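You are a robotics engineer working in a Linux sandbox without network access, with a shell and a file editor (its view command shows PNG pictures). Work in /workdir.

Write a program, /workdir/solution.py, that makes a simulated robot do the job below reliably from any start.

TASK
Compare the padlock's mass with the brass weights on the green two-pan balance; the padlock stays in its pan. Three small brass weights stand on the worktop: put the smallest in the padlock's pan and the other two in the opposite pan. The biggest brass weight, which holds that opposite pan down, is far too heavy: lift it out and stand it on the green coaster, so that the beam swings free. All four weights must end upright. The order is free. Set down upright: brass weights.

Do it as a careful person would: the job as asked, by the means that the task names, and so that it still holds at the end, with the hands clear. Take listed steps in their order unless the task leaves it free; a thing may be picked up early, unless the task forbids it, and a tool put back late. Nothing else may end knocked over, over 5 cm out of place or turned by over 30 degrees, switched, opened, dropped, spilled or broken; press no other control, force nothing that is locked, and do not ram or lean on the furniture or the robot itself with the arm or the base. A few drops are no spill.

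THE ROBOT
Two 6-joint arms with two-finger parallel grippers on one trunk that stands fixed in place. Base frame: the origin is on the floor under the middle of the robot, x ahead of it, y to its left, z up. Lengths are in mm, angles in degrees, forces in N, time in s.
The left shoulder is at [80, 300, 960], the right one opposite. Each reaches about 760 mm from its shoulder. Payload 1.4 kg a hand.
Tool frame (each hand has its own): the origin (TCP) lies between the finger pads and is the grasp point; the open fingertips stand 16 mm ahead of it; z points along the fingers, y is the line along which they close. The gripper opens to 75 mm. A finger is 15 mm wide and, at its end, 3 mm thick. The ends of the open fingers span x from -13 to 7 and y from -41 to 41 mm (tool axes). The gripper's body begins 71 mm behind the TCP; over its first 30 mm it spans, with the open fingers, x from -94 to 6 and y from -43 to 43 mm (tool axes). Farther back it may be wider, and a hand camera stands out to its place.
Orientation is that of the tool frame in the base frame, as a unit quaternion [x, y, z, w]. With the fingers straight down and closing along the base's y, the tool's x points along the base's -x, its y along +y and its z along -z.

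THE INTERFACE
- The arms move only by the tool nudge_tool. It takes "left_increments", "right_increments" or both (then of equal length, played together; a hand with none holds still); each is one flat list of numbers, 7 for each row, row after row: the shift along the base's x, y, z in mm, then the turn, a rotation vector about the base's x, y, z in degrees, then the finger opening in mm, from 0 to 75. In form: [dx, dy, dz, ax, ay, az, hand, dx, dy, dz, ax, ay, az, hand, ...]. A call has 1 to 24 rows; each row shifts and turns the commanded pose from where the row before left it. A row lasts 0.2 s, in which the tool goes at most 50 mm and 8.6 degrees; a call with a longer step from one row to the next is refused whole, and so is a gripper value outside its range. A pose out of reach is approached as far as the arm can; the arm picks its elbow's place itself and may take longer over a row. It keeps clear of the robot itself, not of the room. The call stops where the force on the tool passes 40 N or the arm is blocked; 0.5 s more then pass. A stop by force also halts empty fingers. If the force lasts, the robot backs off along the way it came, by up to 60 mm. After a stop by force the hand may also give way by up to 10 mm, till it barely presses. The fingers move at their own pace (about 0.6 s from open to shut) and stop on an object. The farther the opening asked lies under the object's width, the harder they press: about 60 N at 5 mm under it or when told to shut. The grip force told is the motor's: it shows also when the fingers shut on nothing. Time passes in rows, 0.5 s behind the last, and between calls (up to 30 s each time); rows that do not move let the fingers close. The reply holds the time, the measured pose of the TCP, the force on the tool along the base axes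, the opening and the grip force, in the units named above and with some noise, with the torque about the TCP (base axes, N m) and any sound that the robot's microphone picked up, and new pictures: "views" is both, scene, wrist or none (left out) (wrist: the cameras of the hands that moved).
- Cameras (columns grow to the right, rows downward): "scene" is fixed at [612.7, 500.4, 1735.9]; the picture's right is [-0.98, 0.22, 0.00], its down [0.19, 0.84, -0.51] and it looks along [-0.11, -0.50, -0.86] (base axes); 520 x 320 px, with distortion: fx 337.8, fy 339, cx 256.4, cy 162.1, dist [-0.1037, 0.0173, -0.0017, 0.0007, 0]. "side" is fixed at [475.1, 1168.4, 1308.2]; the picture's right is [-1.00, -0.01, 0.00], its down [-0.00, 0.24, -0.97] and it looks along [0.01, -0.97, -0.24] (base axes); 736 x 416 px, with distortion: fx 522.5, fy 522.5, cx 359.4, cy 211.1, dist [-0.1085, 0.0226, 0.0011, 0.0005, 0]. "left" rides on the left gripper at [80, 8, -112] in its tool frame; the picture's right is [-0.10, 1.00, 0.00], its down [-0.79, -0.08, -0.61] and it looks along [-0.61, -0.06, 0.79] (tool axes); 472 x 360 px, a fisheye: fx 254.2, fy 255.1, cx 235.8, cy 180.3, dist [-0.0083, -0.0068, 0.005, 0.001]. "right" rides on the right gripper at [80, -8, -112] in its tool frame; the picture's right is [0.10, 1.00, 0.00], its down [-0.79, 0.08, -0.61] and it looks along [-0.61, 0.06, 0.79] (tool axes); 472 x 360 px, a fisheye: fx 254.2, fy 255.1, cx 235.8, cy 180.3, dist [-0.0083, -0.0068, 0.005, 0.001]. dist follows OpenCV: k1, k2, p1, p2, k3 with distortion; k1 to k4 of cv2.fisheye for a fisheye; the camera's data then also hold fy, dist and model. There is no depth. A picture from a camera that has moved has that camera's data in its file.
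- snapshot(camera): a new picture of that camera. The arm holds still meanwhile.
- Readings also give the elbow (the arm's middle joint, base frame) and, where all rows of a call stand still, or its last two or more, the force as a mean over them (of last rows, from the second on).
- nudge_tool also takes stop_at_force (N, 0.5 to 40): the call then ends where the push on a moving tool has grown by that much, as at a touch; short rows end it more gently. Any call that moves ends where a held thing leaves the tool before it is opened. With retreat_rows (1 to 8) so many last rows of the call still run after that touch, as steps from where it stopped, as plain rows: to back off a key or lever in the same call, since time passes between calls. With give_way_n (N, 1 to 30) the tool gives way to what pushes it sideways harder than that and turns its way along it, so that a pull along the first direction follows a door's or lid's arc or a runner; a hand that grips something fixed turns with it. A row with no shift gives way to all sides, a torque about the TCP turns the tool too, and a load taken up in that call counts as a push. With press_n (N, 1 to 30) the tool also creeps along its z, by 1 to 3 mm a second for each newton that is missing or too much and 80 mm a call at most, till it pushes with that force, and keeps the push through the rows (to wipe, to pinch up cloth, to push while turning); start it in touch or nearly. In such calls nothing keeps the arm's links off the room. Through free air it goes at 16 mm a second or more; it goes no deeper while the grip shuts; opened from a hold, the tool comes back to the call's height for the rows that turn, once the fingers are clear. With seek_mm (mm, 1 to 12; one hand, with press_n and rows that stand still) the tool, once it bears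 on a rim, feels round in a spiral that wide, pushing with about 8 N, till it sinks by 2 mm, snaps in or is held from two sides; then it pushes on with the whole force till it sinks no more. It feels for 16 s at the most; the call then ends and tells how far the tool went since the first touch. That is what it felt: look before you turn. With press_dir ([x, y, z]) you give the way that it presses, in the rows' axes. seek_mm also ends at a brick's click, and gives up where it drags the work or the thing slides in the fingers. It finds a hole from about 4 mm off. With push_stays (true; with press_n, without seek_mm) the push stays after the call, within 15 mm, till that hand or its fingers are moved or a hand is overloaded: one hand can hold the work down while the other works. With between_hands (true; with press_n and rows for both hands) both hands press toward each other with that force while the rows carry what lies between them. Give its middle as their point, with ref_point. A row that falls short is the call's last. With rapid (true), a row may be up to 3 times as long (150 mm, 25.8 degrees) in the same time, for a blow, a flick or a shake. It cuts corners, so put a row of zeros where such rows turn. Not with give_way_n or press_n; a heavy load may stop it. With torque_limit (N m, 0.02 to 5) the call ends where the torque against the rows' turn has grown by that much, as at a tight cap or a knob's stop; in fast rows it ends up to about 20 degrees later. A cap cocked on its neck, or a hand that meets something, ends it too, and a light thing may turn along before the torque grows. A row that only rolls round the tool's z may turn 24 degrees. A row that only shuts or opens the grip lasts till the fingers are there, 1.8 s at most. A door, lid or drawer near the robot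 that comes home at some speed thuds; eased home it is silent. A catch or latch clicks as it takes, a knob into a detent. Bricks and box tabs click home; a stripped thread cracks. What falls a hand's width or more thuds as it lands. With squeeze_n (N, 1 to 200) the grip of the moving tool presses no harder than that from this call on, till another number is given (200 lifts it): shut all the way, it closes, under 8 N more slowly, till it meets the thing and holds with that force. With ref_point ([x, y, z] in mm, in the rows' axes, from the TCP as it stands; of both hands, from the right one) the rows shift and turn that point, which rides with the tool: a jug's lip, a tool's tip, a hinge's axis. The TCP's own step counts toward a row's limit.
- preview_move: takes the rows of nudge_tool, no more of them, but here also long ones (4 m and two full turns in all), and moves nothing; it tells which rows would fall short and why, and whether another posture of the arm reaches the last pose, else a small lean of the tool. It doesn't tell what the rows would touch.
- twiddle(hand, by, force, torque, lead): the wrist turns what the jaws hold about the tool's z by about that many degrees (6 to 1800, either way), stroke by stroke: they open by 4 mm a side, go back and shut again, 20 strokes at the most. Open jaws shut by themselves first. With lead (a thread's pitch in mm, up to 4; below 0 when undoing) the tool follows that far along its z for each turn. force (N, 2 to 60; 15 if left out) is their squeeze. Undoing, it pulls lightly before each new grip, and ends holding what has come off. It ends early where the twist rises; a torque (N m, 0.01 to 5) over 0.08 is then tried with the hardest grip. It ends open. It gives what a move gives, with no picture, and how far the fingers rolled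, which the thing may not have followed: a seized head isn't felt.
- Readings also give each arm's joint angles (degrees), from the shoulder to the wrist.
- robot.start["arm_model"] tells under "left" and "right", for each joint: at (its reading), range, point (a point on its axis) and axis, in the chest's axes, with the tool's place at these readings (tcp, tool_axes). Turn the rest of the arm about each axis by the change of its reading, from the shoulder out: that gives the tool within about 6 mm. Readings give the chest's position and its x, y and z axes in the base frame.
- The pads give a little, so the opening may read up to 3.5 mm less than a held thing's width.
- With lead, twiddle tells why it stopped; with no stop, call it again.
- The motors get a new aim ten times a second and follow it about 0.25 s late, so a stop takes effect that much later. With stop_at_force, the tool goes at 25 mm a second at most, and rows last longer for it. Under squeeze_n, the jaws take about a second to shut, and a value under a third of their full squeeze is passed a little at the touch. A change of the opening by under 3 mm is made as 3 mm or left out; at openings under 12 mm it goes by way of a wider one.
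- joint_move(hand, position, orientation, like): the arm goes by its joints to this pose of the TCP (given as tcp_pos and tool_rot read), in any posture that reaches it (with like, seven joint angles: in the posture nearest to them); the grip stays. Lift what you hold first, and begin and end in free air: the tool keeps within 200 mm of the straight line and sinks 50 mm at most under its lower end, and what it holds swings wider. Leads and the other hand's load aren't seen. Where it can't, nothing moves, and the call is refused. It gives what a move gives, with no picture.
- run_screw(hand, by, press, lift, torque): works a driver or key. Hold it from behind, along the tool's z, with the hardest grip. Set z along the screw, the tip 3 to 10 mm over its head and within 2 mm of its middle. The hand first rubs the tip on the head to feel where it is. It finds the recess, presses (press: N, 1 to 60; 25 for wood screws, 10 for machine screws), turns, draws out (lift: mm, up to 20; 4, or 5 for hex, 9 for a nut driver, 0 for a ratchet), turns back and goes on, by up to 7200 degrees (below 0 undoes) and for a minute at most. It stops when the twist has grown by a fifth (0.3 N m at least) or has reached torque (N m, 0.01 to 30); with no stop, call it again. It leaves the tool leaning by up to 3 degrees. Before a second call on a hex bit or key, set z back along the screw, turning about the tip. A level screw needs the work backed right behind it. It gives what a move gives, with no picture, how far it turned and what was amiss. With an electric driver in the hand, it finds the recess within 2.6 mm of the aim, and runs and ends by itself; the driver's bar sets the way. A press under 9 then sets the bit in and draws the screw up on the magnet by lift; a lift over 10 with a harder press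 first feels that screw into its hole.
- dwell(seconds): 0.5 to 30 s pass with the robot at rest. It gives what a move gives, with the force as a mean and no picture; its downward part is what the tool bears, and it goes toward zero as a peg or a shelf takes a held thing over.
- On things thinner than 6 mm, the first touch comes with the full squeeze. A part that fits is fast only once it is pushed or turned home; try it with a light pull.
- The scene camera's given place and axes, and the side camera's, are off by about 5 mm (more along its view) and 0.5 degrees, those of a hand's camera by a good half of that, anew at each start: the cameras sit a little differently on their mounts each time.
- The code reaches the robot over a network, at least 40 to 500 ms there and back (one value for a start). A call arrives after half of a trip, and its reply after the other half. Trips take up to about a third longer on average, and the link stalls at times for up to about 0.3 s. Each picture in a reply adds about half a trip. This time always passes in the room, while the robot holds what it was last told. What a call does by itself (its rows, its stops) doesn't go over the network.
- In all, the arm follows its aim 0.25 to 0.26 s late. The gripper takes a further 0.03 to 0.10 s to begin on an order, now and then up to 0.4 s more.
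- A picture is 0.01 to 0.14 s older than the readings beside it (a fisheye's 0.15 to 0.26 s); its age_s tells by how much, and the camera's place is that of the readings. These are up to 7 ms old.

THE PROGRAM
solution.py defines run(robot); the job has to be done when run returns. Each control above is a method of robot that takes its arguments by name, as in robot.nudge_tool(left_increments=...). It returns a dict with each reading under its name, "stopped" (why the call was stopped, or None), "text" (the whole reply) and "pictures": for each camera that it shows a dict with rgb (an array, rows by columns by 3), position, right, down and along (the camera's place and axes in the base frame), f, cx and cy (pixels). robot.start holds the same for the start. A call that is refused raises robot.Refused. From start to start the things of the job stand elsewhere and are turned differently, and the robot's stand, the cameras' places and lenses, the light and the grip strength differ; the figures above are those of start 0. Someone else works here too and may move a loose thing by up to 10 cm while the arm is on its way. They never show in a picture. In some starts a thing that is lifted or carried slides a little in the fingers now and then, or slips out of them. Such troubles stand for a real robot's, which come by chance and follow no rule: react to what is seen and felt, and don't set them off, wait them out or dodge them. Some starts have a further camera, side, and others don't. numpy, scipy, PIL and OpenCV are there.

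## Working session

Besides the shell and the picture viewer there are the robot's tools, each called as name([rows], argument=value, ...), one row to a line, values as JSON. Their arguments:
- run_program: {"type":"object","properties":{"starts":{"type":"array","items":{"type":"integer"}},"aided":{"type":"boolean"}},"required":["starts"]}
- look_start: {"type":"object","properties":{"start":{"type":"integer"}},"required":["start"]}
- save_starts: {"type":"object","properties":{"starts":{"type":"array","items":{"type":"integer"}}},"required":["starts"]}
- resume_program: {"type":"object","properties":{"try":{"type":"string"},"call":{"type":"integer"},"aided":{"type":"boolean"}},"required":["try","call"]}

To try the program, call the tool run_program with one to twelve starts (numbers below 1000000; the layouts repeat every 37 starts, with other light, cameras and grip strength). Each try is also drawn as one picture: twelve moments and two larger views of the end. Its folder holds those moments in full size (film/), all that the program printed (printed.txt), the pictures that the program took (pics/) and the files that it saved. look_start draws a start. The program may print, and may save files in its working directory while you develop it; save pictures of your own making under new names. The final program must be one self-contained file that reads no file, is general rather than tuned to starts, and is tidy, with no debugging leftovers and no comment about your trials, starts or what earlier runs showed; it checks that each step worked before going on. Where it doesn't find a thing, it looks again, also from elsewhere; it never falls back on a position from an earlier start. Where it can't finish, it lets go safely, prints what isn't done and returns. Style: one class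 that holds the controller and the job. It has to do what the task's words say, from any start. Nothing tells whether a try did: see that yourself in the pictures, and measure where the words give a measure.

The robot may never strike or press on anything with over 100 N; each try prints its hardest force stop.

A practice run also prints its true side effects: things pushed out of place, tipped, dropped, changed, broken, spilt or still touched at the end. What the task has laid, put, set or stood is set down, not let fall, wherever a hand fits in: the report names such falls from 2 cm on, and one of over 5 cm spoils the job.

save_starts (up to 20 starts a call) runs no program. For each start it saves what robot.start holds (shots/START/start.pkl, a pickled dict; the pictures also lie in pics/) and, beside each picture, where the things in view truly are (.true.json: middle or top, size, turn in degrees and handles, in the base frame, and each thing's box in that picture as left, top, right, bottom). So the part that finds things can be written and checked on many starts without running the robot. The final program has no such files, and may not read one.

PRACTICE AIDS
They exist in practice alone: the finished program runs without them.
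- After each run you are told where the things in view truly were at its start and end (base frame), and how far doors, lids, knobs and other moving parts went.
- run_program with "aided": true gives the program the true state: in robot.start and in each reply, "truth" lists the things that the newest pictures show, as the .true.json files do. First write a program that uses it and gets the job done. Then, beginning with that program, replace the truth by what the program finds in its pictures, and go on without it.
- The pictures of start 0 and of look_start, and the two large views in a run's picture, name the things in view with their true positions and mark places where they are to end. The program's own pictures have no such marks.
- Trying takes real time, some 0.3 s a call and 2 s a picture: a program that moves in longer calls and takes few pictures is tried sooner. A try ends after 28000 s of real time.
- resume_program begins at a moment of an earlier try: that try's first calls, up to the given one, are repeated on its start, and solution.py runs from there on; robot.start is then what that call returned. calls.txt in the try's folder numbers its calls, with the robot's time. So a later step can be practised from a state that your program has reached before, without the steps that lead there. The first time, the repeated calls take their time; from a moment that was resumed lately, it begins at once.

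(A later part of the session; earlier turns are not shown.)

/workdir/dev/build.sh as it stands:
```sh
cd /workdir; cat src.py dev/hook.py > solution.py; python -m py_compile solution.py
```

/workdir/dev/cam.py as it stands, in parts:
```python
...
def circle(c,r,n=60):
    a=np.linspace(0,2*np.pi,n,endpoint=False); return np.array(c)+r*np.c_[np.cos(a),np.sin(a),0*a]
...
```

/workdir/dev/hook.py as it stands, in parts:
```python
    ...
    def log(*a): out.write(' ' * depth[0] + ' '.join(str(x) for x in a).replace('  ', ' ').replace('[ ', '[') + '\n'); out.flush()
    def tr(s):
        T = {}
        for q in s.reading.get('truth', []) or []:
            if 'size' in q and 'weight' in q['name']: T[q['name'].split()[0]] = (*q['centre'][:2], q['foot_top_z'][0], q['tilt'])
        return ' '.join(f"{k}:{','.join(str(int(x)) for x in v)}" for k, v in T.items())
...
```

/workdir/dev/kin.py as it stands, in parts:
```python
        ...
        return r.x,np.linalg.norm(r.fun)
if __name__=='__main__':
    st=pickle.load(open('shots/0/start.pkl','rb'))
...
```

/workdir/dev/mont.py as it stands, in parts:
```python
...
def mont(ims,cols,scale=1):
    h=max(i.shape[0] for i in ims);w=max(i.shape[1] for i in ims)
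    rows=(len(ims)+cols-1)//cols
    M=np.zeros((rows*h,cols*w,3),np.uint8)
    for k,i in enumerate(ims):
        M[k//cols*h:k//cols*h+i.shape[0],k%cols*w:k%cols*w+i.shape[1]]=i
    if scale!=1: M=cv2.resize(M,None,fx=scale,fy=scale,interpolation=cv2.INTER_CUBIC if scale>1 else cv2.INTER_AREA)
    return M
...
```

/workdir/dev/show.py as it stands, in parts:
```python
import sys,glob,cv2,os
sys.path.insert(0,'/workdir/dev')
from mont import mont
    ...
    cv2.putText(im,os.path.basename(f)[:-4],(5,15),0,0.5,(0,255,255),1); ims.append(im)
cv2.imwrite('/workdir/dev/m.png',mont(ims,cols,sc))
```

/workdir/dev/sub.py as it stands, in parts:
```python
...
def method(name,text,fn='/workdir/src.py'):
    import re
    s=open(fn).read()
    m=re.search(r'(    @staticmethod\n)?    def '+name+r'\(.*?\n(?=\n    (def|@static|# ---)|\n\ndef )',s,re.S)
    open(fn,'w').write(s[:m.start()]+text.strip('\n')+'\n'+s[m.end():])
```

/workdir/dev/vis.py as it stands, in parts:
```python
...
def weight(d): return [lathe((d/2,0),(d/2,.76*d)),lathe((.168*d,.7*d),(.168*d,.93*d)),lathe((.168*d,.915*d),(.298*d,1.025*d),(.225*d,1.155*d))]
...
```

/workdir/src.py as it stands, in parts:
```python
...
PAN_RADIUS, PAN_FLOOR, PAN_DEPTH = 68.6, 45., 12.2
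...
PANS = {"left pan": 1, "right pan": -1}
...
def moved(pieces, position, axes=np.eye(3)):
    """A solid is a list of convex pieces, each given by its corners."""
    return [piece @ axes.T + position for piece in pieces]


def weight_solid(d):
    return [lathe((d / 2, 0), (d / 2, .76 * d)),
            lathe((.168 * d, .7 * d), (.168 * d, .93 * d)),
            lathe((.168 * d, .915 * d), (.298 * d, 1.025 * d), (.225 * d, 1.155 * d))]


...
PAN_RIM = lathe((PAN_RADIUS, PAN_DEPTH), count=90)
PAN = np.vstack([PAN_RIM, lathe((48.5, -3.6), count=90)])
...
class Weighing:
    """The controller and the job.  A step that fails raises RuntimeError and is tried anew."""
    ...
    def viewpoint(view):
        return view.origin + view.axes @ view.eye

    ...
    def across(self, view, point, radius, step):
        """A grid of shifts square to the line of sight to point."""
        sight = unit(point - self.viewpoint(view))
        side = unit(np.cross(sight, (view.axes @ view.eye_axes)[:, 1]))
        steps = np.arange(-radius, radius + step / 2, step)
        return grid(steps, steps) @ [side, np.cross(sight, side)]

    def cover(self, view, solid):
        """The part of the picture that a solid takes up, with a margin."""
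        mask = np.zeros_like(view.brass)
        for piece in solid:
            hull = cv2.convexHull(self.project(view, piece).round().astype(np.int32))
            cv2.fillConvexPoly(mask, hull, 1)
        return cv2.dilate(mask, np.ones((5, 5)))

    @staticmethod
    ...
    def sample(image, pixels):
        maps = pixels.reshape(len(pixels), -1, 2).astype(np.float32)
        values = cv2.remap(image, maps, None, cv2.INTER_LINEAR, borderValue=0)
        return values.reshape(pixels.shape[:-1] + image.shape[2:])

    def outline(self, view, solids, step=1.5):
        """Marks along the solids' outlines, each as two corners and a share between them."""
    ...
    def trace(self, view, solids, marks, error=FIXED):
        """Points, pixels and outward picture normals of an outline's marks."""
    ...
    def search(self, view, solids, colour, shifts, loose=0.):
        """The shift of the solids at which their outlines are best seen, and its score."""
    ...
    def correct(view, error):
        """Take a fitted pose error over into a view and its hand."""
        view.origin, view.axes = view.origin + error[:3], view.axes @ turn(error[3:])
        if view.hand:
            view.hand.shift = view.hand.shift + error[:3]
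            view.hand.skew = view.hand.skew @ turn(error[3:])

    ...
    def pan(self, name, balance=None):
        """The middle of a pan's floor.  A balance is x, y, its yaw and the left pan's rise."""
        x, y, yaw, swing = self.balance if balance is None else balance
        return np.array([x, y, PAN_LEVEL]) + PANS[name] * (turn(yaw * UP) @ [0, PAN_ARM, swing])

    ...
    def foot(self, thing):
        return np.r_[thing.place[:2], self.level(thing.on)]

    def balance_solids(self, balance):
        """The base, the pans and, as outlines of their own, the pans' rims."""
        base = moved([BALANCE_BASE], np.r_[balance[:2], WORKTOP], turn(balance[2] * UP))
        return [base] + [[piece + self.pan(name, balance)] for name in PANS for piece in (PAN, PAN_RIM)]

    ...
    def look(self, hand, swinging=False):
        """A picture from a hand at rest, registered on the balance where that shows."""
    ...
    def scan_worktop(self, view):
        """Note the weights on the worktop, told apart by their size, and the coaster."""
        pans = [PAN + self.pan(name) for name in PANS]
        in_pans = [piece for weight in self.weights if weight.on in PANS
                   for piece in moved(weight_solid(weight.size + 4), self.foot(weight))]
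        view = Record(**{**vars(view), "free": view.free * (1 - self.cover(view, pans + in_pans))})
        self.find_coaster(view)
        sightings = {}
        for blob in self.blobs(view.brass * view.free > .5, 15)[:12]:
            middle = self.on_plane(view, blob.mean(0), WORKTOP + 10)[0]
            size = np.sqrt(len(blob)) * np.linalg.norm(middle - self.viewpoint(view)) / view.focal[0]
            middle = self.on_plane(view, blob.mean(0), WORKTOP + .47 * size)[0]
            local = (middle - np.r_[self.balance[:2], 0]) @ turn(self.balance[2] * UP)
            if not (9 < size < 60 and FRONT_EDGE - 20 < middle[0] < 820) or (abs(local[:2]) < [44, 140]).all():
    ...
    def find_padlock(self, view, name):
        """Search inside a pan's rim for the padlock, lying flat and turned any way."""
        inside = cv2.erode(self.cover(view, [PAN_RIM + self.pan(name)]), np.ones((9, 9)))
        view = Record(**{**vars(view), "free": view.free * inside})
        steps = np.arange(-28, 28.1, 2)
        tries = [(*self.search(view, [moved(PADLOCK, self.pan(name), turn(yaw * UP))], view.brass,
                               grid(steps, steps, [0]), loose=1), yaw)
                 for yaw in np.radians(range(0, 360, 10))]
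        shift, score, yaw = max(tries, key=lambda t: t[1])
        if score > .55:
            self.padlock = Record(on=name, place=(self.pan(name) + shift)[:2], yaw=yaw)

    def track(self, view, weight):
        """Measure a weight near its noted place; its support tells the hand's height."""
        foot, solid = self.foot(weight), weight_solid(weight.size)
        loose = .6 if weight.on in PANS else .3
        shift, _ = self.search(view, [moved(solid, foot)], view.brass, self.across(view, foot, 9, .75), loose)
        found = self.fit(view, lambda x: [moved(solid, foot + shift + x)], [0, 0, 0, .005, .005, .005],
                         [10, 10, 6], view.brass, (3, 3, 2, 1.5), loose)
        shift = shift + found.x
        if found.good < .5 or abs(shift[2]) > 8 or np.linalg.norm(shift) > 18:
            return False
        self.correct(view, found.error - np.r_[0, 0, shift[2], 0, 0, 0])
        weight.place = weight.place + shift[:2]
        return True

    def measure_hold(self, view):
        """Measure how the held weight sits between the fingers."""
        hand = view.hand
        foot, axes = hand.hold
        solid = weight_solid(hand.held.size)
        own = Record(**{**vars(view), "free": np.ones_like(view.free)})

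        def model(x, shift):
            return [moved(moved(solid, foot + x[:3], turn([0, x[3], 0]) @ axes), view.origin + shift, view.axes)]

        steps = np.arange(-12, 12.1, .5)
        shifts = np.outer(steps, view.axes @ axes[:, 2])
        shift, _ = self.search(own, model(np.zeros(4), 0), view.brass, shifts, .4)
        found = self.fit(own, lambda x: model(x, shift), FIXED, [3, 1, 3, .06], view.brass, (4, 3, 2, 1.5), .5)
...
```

```bash
cd /workdir; grep -v '^ *#[0-9]* [0-9]*s' runs/007_start2/log.txt | grep -v '^ *move' | head -32 | cut -c1-200
cat > dev/lk.py <<'E'
"""lk.py RUN cols scale crop call... : montage of looks with the noted models drawn"""
import sys,glob,pickle,numpy as np,cv2
sys.path.insert(0,'/workdir');sys.path.insert(0,'/workdir/dev');from src import *;from mont import mont
np.set_printoptions(precision=1,suppress=True,linewidth=170)
def load(run):
    return pickle.load(open(glob.glob(f'/workdir/runs/{run}/log.pkl')[-1],'rb'))
def state(D,n):
    import copy
    start,L=D;_,name,rep,vs=[l for l in L if l[0]==n][0]
    j=Weighing.__new__(Weighing);vars(j).update(copy.deepcopy(vs));j.robot=Record(start=start);j.reading=rep;j.send=lambda *a,**k:None
    return j,[h for h in j.hands if h.name==name][0]
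def pic(j,v,sols,S,box=None):
    im=cv2.resize(np.clip(v.rgb[:,:,::-1],0,255).astype(np.uint8),None,fx=S,fy=S,interpolation=cv2.INTER_CUBIC)
    for sol in sols:
        for p in j.trace(v,[sol],j.outline(v,[sol],3))[1]: cv2.circle(im,tuple(((p+.5)*S).astype(int)),1,(0,255,0),-1)
    im=im[::-1,::-1]
    if box: im=im[int(box[1]*S):int(box[3]*S),int(box[0]*S):int(box[2]*S)]
    return im.copy()
if __name__=='__main__':
    D=load(sys.argv[1]);S=float(sys.argv[3]);box=eval(sys.argv[4]);ims=[]
    for n in map(int,sys.argv[5:]):
        j,h=state(D,n);v=j.look(h,False)
        sols=j.balance_solids(j.balance)+[moved(weight_solid(w.size),j.foot(w)) for w in j.weights if w.on not in(None,'hand')]
        if h.held: sols.append(moved(j.load(h),v.origin,v.axes))
        im=pic(j,v,sols,S,box);cv2.putText(im,str(n),(5,18),0,.6,(0,255,255),1);ims.append(im)
    cv2.imwrite('/workdir/dev/m.png',mont(ims,int(sys.argv[2])))
E
```

```text
survey 
 look #5 l True 0.63/6 sh[-8.9 6.3 3.9] sk[-1.  0.5 2.7] sw16.0 T 20:554,89,900,0 100:547,-104,900,0 50:596,-126,900,0 500:700,-99,980,0
 scan_worktop [0.97, 0.88, 0.96] 500:None 20:worktop[549.2 94.2] 100:worktop[542.6 -99.8] 50:worktop[591.7 -121. ] cNone
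 look #7 l True 0.66/1 sh[-8.3 5.  4.6] sk[-0.7 0.5 2.7] sw16.0 T 20:554,89,900,0 100:547,-104,900,0 50:596,-126,900,0 500:700,-99,980,0
 scan_worktop [0.95, 0.99, 0.98, 0.96] 500:None 20:worktop[549.2 94.5] 100:worktop[542.9 -100. ] 50:worktop[591.9 -121.3] c[538.1 292.7]
 look #10 r True 0.66/6 sh[-12.2  6.6 11.5] sk[0.4 -1.7 1. ] sw15.8 T 20:554,89,900,0 100:547,-104,900,0 50:596,-126,900,0 500:700,-99,980,0
 scan_worktop [0.95, 0.79, 0.58, 1.0] 500:None 20:worktop[549.1 96.3] 100:worktop[542.9 -100. ] 50:worktop[591.3 -121. ] c[541.8 295.4]
 find_in_pan True [0.65] 500 [697.6 -93.6]
 look #12 r True 0.64/1 sh[-9.8 7.8 9.2] sk[0.2 -1.9 1. ] sw15.8 T 20:554,89,900,0 100:547,-104,900,0 50:596,-126,900,0 500:700,-99,980,0
 scan_worktop [0.96, 0.92, 0.97, 1.0] 500:right pan[697.6 -93.6] 20:worktop[549.3 95.5] 100:worktop[542.2 -98.8] 50:worktop[591.3 -121.3] c[541.6 294.6]
plan 500 right t68 az6 sl0.5 m9.9 worktop bal[678.1  5.5  0.  15.8]
pick right 500
 look #15 r True 0.56/1 sh[-9.2 4.6 8.1] sk[-0.3 -1.6 1.1] sw15.8 T 20:554,89,900,0 100:547,-104,900,0 50:596,-126,900,0 500:700,-99,980,0
 track True [0.69] 500 [699.4 -93.7] shz8.8
 look #17 r True 0.41/1 sh[-7.6 5.1 6.8] sk[-0.9 -1.7 0.9] sw15.8 T 20:554,89,900,0 100:547,-104,900,0 50:596,-126,900,0 500:700,-99,980,0
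 track True [0.82] 500 [698.6 -93.6] shz7.6
 look #19 r False 0.32/2 sh[-7.6 5.1 7.6] sk[-0.9 -1.8 0.8] sw15.8 T 20:554,89,900,0 100:547,-104,900,0 50:596,-126,900,0 500:700,-99,980,0
 track False [0.44] 500 [698.6 -93.6] shz7.6
 find_in_pan False [0.44] 500 [698.6 -93.6]
 !! pick RuntimeError('the 500 g weight is not where it was')
survey 
 look #23 l True 0.63/6 sh[-8.7 6.5 3.5] sk[-0.9 0.6 2.7] sw16.0 T 20:554,89,900,0 100:547,-104,900,0 50:596,-126,900,0 500:700,-99,980,0
 scan_worktop [1.0, 0.91, 0.95] 500:None 20:worktop[549.3 95.5] 100:worktop[542.6 -100.3] 50:worktop[591.7 -121.5] c[541.6 294.6]
 find_in_pan False [0.26] 500 [698.6 -93.6]
 look #25 l True 0.68/1 sh[-8.3 5.1 4.3] sk[-0.6 0.3 2.8] sw16.0 T 20:554,89,900,0 100:547,-104,900,0 50:596,-126,900,0 500:700,-99,980,0
 scan_worktop [0.89, 0.97, 1.0, 0.97] 500:None 20:worktop[549.1 94.8] 100:worktop[542.6 -99.4] 50:worktop[591.6 -120.8] c[538.4 292.8]
 look #28 r True 0.65/6 sh[-10.9  4.9 10.5] sk[0.1 -1.8 1.1] sw15.9 T 20:554,89,900,0 100:547,-104,900,0 50:596,-126,900,0 500:700,-99,980,0
 scan_worktop [0.97, 0.88, 0.99, 1.0] 500:None 20:worktop[549.1 95.8] 100:worktop[542.6 -99.4] 50:worktop[591.3 -121.5] c[540.8 294.8]
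 find_in_pan True [0.75] 500 [698.1 -93.7]
 look #30 r True 0.64/1 sh[-9.3 7.6 8.7] sk[0.1 -1.9 0.9] sw15.9 T 20:554,89,900,0 100:547,-104,900,0 50:596,-126,900,0 500:700,-99,980,0
 scan_worktop [0.95, 0.96, 0.96, 1.0] 500:right pan[698.1 -93.7] 20:worktop[549.2 95.3] 100:worktop[542.3 -99.1] 50:worktop[591.5 -121.6] c[541.1 294.4]
plan 500 right t68 az6 sl0.5 m9.8 worktop bal[678.1  5.5  0.  15.9]
```

```bash
cd /workdir; python dev/lk.py 007_start2 3 1.6 0,60,400,360 15 17 19; grep -A12 'pick right' runs/007_start2/log.txt | head -14 | cut -c1-150
```

```text
pick right 500
 #13 28s set_fingers r 2 [468. -177.5 1069.8] w 67.1 f [-6. -1. -4.] 
 move [653.4 -98.2 1082.7]
  #14 31s glide r 13 [654.  -99.1 1085.9] w 67.1 f [-4. -2. -1.] 
 look #15 r True 0.56/1 sh[-9.2 4.6 8.1] sk[-0.3 -1.6 1.1] sw15.8 T 20:554,89,900,0 100:547,-104,900,0 50:596,-126,900,0 500:700,-99,980,0
 track True [0.69] 500 [699.4 -93.7] shz8.8
 move [676.  -96.1 1040.7]
  #16 34s glide r 8 [676.1 -96.8 1040.4] w 67.1 f [-3. -2. 0.] 
 look #17 r True 0.41/1 sh[-7.6 5.1 6.8] sk[-0.9 -1.7 0.9] sw15.8 T 20:554,89,900,0 100:547,-104,900,0 50:596,-126,900,0 500:700,-99,980,0
 track True [0.82] 500 [698.6 -93.6] shz7.6
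 move [687.2 -94.7 1016.7]
  #18 37s glide r 5 [687.2 -94.8 1015.1] w 67.1 f [-1. -0. 1.] 
 look #19 r False 0.32/2 sh[-7.6 5.1 7.6] sk[-0.9 -1.8 0.8] sw15.8 T 20:554,89,900,0 100:547,-104,900,0 50:596,-126,900,0 500:700,-99,980,0
--
```

View /workdir/dev/m.png

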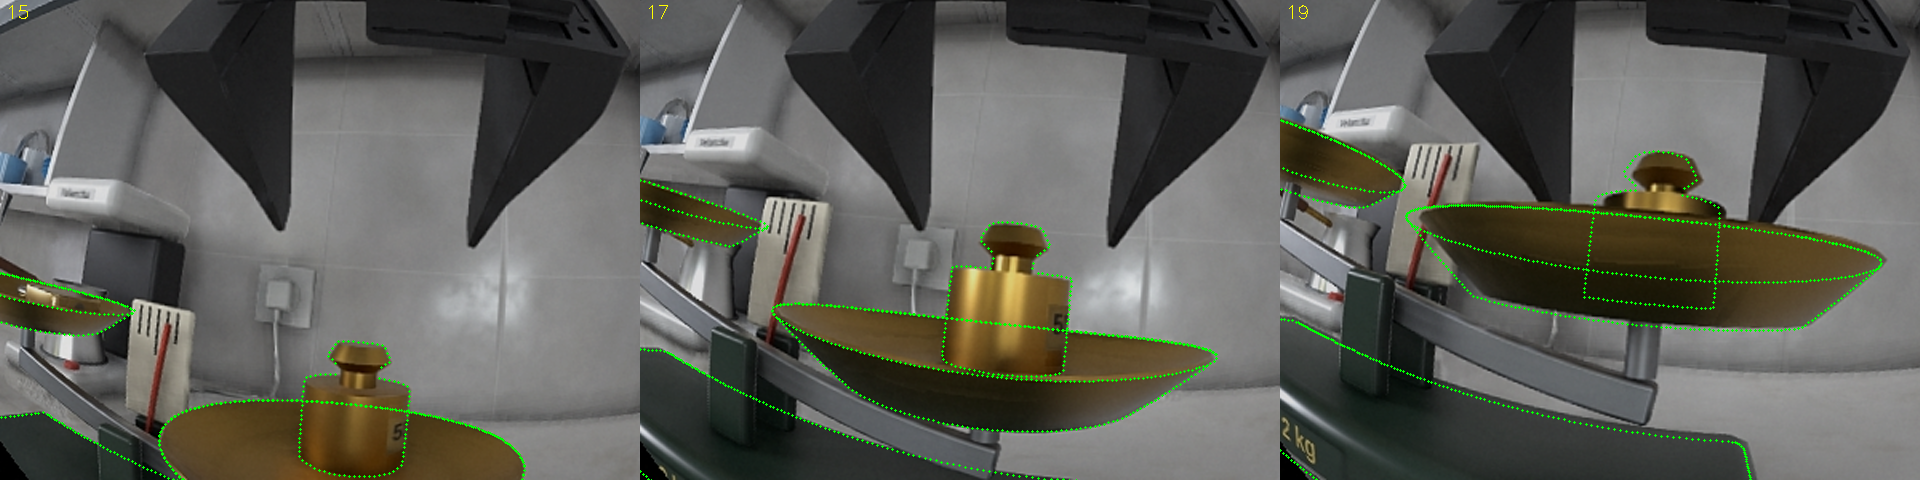

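```bash
cd /workdir; python - <<'E'
import sys;sys.path.insert(0,'dev');from sub import *
method('track','''
    def track(self, view, weight):
        """Measure a weight near its noted place, unless its pan hides it; False if it is not there.

        The known height of its support tells the hand's height.
        """
        foot, solid, loose = self.foot(weight), weight_solid(weight.size), .3
        if weight.on in PANS:
            middle, loose = self.pan(weight.on), .6
            wall = self.cover(view, [PAN + middle])
            if self.viewpoint(view)[2] > middle[2] + PAN_DEPTH:
                wall = wall * (1 - self.cover(view, [PAN_RIM + middle], margin=0))
                wall[:, :] *= self.cover(view, [PAN[PAN @ (foot - self.viewpoint(view)) < 0] + middle])
            view = self.masked(view, 1 - wall)
            solids = [moved(solid, foot)]
            if self.sample(view.free, self.trace(view, solids, self.outline(view, solids))[1]).mean() < .4:
                return True
        shift, _ = self.search(view, [moved(solid, foot)], view.brass, self.across(view, foot, 9, .75), loose)
        found = self.fit(view, lambda x: [moved(solid, foot + shift + x)], [0, 0, 0, .005, .005, .005],
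                         [6, 6, 6], view.brass, (3, 3, 2, 1.5), loose)
        shift = shift + found.x
        if found.good < .45 or abs(shift[2]) > 8 or np.linalg.norm(shift) > 18:
            return False
        self.correct(view, found.error - np.r_[0, 0, shift[2], 0, 0, 0])
        weight.place = weight.place + shift[:2]
        return True
''')
sub('''                wall[:, :] *= self.cover(view, [PAN[PAN @ (foot - self.viewpoint(view)) < 0] + middle])
''','''                wall = wall * self.cover(view, [PAN[PAN @ (foot - self.viewpoint(view)) < 0] + middle])
''','''    def cover(self, view, solid):
        """The part of the picture that a solid takes up, with a margin."""''','''    def cover(self, view, solid, margin=2):
        """The part of the picture that a solid takes up."""''',
'''        return cv2.dilate(mask, np.ones((5, 5)))
''','''        return cv2.dilate(mask, np.ones((2 * margin + 1,) * 2))

    @staticmethod
    def masked(view, mask):
        return Record(**{**vars(view), "free": view.free * mask})
''',
'''view = Record(**{**vars(view), "free": view.free * (1 - self.cover(view, pans + in_pans))})''','view = self.masked(view, 1 - self.cover(view, pans + in_pans))',
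'''view = Record(**{**vars(view), "free": view.free * inside})''','view = self.masked(view, inside)')
E
python - <<'E'
import sys;sys.path.insert(0,'/workdir/dev');from lk import *
D=load('007_start2')
of=Weighing.fit
def fit(s,*a,**k):
    r=of(s,*a,**k);print('  fit',round(r.good,2),round(r.shown,2),r.x);return r
for n in (15,17,19):
    j,h=state(D,n);v=j.look(h);Weighing.fit=fit;print(n,j.track(v,j.weights[0]),j.weights[0].place,h.shift);Weighing.fit=of
E
sh dev/build.sh
```

```text
  fit 0.68 1.0 [ 1.6  0.7 -0.8]
15 True [699.4 -93.7] [-9.2  4.6  8.8]
  fit 0.7 0.99 [ 0.   0.4 -0.1]
17 True [699.3 -93.3] [-7.6  5.1  7.5]
  fit 0.96 0.43 [ 1.8 -0.7  1.1]
19 True [700.6 -95.8] [-7.6  5.1  7.1]
```

run_program(starts=[2], aided=true)

```text
start 2: the program ran to its end; ended at 410 s after 226 calls; force stops 0; side effects: none; picture: runs/008_start2/film.png
truly, at the start (base frame, mm): 20 g brass weight middle [554.0, 89.0, 909.0], turned -133.0 degrees; left balance pan top [680.0, 99.0, 1012.0], turned -90.0 degrees; 100 g brass weight middle [547.0, -104.0, 915.0], turned -134.0 degrees; right balance pan top [680.0, -99.0, 980.0], turned -90.0 degrees; 50 g brass weight middle [596.0, -126.0, 912.0], turned -115.0 degrees; 500 g brass weight middle [700.0, -99.0, 1006.0], turned 0.0 degrees; green coaster middle [545.0, 285.0, 902.0], turned -69.0 degrees; dishwasher start button middle [508.0, -212.0, 783.0], slid to -0.0 (shut 0.0, open 2.0); dishwasher power button middle [508.0, 126.0, 783.0], slid to -0.0 (shut 0.0, open 2.0); dishwasher program dial middle [499.0, 67.0, 789.0], turned to 0.0 degrees (shut 0.0, open 240.0); black patterned coffee saucer middle [713.0, 310.0, 908.0], turned 0.0 degrees; black patterned coffee cup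 middle [720.0, 313.0, 931.0], turned 19.0 degrees; right balance pan middle [680.0, -99.0, 982.0], turned to -9.0 degrees (shut -12.0, open 12.0); left balance pan middle [680.0, 99.0, 1013.0], turned to -9.0 degrees (shut -12.0, open 12.0); padlock middle [695.0, 96.0, 1019.0], turned 0.0 degrees; two-pan balance middle [680.0, 0.0, 967.0], turned -90.0 degrees
truly, at the end (base frame, mm): 20 g brass weight middle [657.0, 105.0, 1005.0], turned -126.0 degrees; left balance pan top [680.0, 100.0, 996.0], turned -90.0 degrees; 100 g brass weight middle [691.0, -122.0, 1011.0], turned -119.0 degrees; right balance pan top [680.0, -100.0, 996.0], turned -90.0 degrees; 50 g brass weight middle [657.0, -108.0, 1008.0], turned -103.0 degrees; 500 g brass weight middle [548.0, 284.0, 931.0], turned 51.0 degrees; green coaster middle [545.0, 285.0, 902.0], turned -69.0 degrees; dishwasher start button middle [508.0, -212.0, 783.0], slid to -0.0 (shut 0.0, open 2.0); black patterned coffee cup middle [720.0, 313.0, 931.0], turned 19.0 degrees; black patterned coffee saucer middle [713.0, 310.0, 908.0], turned 0.0 degrees; dishwasher power button middle [508.0, 126.0, 783.0], slid to -0.0 (shut 0.0, open 2.0); left balance pan middle [680.0, 100.0, 997.0], turned to -0.1 degrees (shut -12.0, open 12.0); dishwasher program dial middle [499.0, 67.0, 789.0], turned to 0.0 degrees (shut 0.0, open 240.0); right balance pan middle [680.0, -100.0, 997.0], turned to -0.1 degrees (shut -12.0, open 12.0); padlock middle [695.0, 98.0, 1004.0], turned 0.0 degrees; water glass middle [730.0, 590.0, 963.0], turned 25.0 degrees
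truly, parts that move: dishwasher start button slides from 0 (shut) to 2 (open) mm: -0 at the start, -0 to -0 on the way, -0 at the end; dishwasher power button slides from 0 (shut) to 2 (open) mm: -0 at the start, -0 to -0 on the way, -0 at the end; dishwasher program dial turns from 0 (shut) to 240 (open) degrees: 0 at the start, 0 to 0 on the way, 0 at the end; right balance pan turns from -12 (shut) to 12 (open) degrees: -9 at the start, -9 to -9 on the way, -9 at the end; left balance pan turns from -12 (shut) to 12 (open) degrees: -9 at the start, -9 to -9 on the way, -9 at the end; balance beam turns from -9 (shut) to 9 (open) degrees: 9 at the start, -9 to 9 on the way, 0.1 at the end; coffee machine button slides from 0 (shut) to 3 (open) mm: -0 at the start, -0 to -0 on the way, -0 at the end; right balance pan turns from -12 (shut) to 12 (open) degrees: -7.6 at the start, -7.6 to -7.6 on the way, -7.6 at the end
the 500 g weight doesn't stand where it was put
the 500 g weight is not where it was
the 20 g weight is not where it was
the 20 g weight is not where it was
the 100 g weight is not where it was
the 100 g weight is not where it was
```

```bash
cd /workdir; cat > dev/lg.sh <<'E'
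# lg.sh RUN : condensed log
grep -v '^ *move \|^ *trim \|set_fingers\|scan_work' /workdir/runs/$1/log.txt | sed 's/ T .*//; s/ f \[.*//; s/^ *//' 
E
sh dev/lg.sh 008_start2 | sed -n '16,75p' | cut -c1-130; grep -n '!!' runs/008_start2/log.txt | cut -c1-100
```

```text
pick right 500
#14 31s glide r 13 [653.8 -98.8 1085.5] w 67.1
look #15 r True 0.57/1 sh[-9.1 4.7 8.4] sk[-0.1 -1.6 1. ] sw15.7
track True [0.75] 500 [699.4 -93.4] shz9.1
#16 34s glide r 7 [673.6 -96.3 1034.8] w 67.1
look #17 r True 0.4/1 sh[-7.  5.2 6.8] sk[-0.9 -1.6 0.7] sw15.7
track True [0.85] 500 [699.8 -93.3] shz7.7
#18 36s glide r 5 [689.8 -94.5 1019.7] w 67.1
look #19 r True 0.35/1 sh[-12.6  6.  6. ] sk[-0.8 -2.1 1. ] sw15.7
track True [0.98] 500 [696.1 -94.6] shz7.1
#20 39s glide r 5 [688.9 -93.9 1002.1] w 67.1
look #21 r True 0.35/1 sh[-10.3  7.8  6.9] sk[-1.2 -2.4 0.6] sw15.7
track True [] 500 [696.1 -94.6] shz6.9
#23 45s glide r 15 [684.3 -95.4 1009.1] w 44.1
#24 48s glide r 13 [691.8 -91.8 1033.1] w 44.1
#25 50s glide r 6 [692.8 -92.6 1033.5] w 44.1
#26 52s glide r 8 [674.5 -96.2 1065.4] w 44.1
put right worktop
look #27 r True 0.51/6 sh[-6.7 5.1 3.8] sk[-0.7 -1.3 0.7] sw-15.9
measure_hold [0.79] [17.6 0.4 14.5] up67.2
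choose_setting t67 az31 sl0.5 m10.1 [565.  0.]
#28 58s glide r 16 [502.  -39.9 1071.4] w 44.1
#29 59s glide r 3 [503.5 -37.5 1070.2] w 44.1
#30 61s glide r 8 [522.1 -26.5 997.4] w 43.7
look #31 r True 0.49/1 sh[-13.3  4.2  4.3] sk[0.1 -2.  0.3] sw-15.9
measure_hold [0.73] [18.3 0.4 13.6] up66.7
choose_setting t67 az31 sl0.5 m9.7 [565.  0.]
#32 64s glide r 7 [541. -13.1 959. ] w 43.7
look #33 r True 0.48/1 sh[-13.2  6.3  4.4] sk[0. -1.5 0.2] sw-15.9
measure_hold [0.73] [18.3 0.4 13.6] up66.7
#34 67s glide r 7 [558.8 -3.9 931.5] w 43.7
lower [560.6 -3. 922.4]
#35 69s glide r 6 [562.7 -2.5 926.6] w 43.7
#36 70s lower r 3 [562.3 -2.4 925. ] w 43.7
#37 71s lower r 3 [562.5 -2.1 921.7] w 43.7
#38 72s lower r 3 [563.  -2.1 921. ] w 43.7
#39 74s lower r 3 [563.7 -1.3 921. ] w 43.7
#41 76s glide r 5 [579.4  6.7 972.7] w 59.7
#42 79s glide r 8 [574.3  5.7 957. ] w 59.7
#43 81s glide r 9 [553.  -8.5 1001.1] w 59.7
look #44 r True 0.45/1 sh[-13.3  7.1  6.1] sk[-0.2 -1.8 0.4] sw-15.9
track False [0.42] 500 [568.6  2. ] shz6.1
!! put RuntimeError("the 500 g weight doesn't stand where it was put")
survey 
#45 87s glide r 22 [371. -349.5 1053.1] w 59.7
#46 90s glide l 14 [481.2 160.7 1107.9] w 74.9
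look #47 l True 0.65/6 sh[-9.  7.2 3.4] sk[-1.  0.3 2.9] sw-15.7
#48 94s glide l 8 [464.  177.6 1071.3] w 74.9
look #49 l True 0.66/1 sh[-9.  4.6 4.1] sk[-0.7 0.3 2.8] sw-15.7
plan 500 left t40 az-31 sl0.5 m11.8 coaster bal[678.1  5.5  0. -15.7]
pick left 500
#51 99s glide l 12 [535.3  20.6 1009.5] w 67.1
look #52 l True 0.57/1 sh[-4.5 8.4 -0.8] sk[-0.7 0.7 2.7] sw-15.7
track True [0.54] 500 [568.3 -0. ] shz0.1
#53 102s glide l 7 [553.6  9.1 960.8] w 67.1
look #54 l True 0.36/1 sh[-4.2 8.5 -2.4] sk[-0.7 0.8 2.8] sw-15.7
track True [0.55] 500 [569.  -0.3] shz-1.0
#55 105s glide l 5 [563.7  1.8 943.7] w 67.1
look #56 l True 0.35/1 sh[-2.8 8.6 -2.2] sk[-0.4 1.5 2.4] sw-15.7
track False [0.45] 500 [569.  -0.3] shz-2.2
87: !! put RuntimeError("the 500 g weight doesn't stand where it was put")
115: !! pick RuntimeError('the 500 g weight is not where it was')
208: !! pick RuntimeError('the 20 g weight is not where it was')
233: !! pick RuntimeError('the 20 g weight is not where it was')
311: !! pick RuntimeError('the 100 g weight is not where it was')
332: !! pick RuntimeError('the 100 g weight is not where it was')
```

```bash
cd /workdir; grep -B4 '!!' runs/008_start2/log.txt | grep 'look\|track\|scan' | sed 's/^ *//' | cut -c1-190;  python dev/lk.py 008_start2 3 2 90,130,390,330 $(grep -B4 '!!' runs/008_start2/log.txt | grep 'look' | sed 's/.*look #\([0-9]*\).*/\1/')
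```

```text
look #44 r True 0.45/1 sh[-13.3  7.1  6.1] sk[-0.2 -1.8 0.4] sw-15.9 T 20:554,89,900,0 100:547,-104,900,0 50:596,-126,900,0 500:572,-5,900,0
track False [0.42] 500 [568.6  2. ] shz6.1
look #56 l True 0.35/1 sh[-2.8 8.6 -2.2] sk[-0.4 1.5 2.4] sw-15.7 T 20:554,89,900,0 100:547,-104,900,0 50:596,-126,900,0 500:572,-5,900,0
track False [0.45] 500 [569.  -0.3] shz-2.2
look #105 l True 0.53/1 sh[-12.1 13.7 -11.8] sk[-1.2 -4.5 4.7] sw-15.9 T 20:554,89,900,0 100:547,-104,900,0 50:596,-126,900,0 500:548,284,905,0
track False [0.74] 20 [551.3 95.8] shz-11.8
look #115 l True 0.49/1 sh[-10.8 13.1 -11.9] sk[-1.8 -4.5 4.4] sw-16.0 T 20:554,89,900,0 100:547,-104,900,0 50:596,-126,900,0 500:548,284,905,0
track False [0.73] 20 [551.2 93.6] shz-11.9
look #151 r True 0.46/1 sh[-12.2  2.5  6.6] sk[0.1 -2.3 0.7] sw-15.7 T 20:657,104,980,0 100:601,-71,900,0 50:596,-126,900,0 500:548,284,905,0
scan_worktop [0.77, 0.71, 0.68, 0.87] 500:coaster[539.6 283.1] 20:left pan[653.8 109.9] 100:worktop[592.2 -68.6] 50:worktop[587.9 -122.5] c[535.2 284.7]
look #160 r False 0.33/2 sh[-16.2  7.9  6.9] sk[0.4 -2.4 2.4] sw-15.7 T 20:657,104,980,0 100:601,-71,900,0 50:596,-126,900,0 500:548,284,905,0
track False [0.39] 100 [592.1 -66.3] shz6.9
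```

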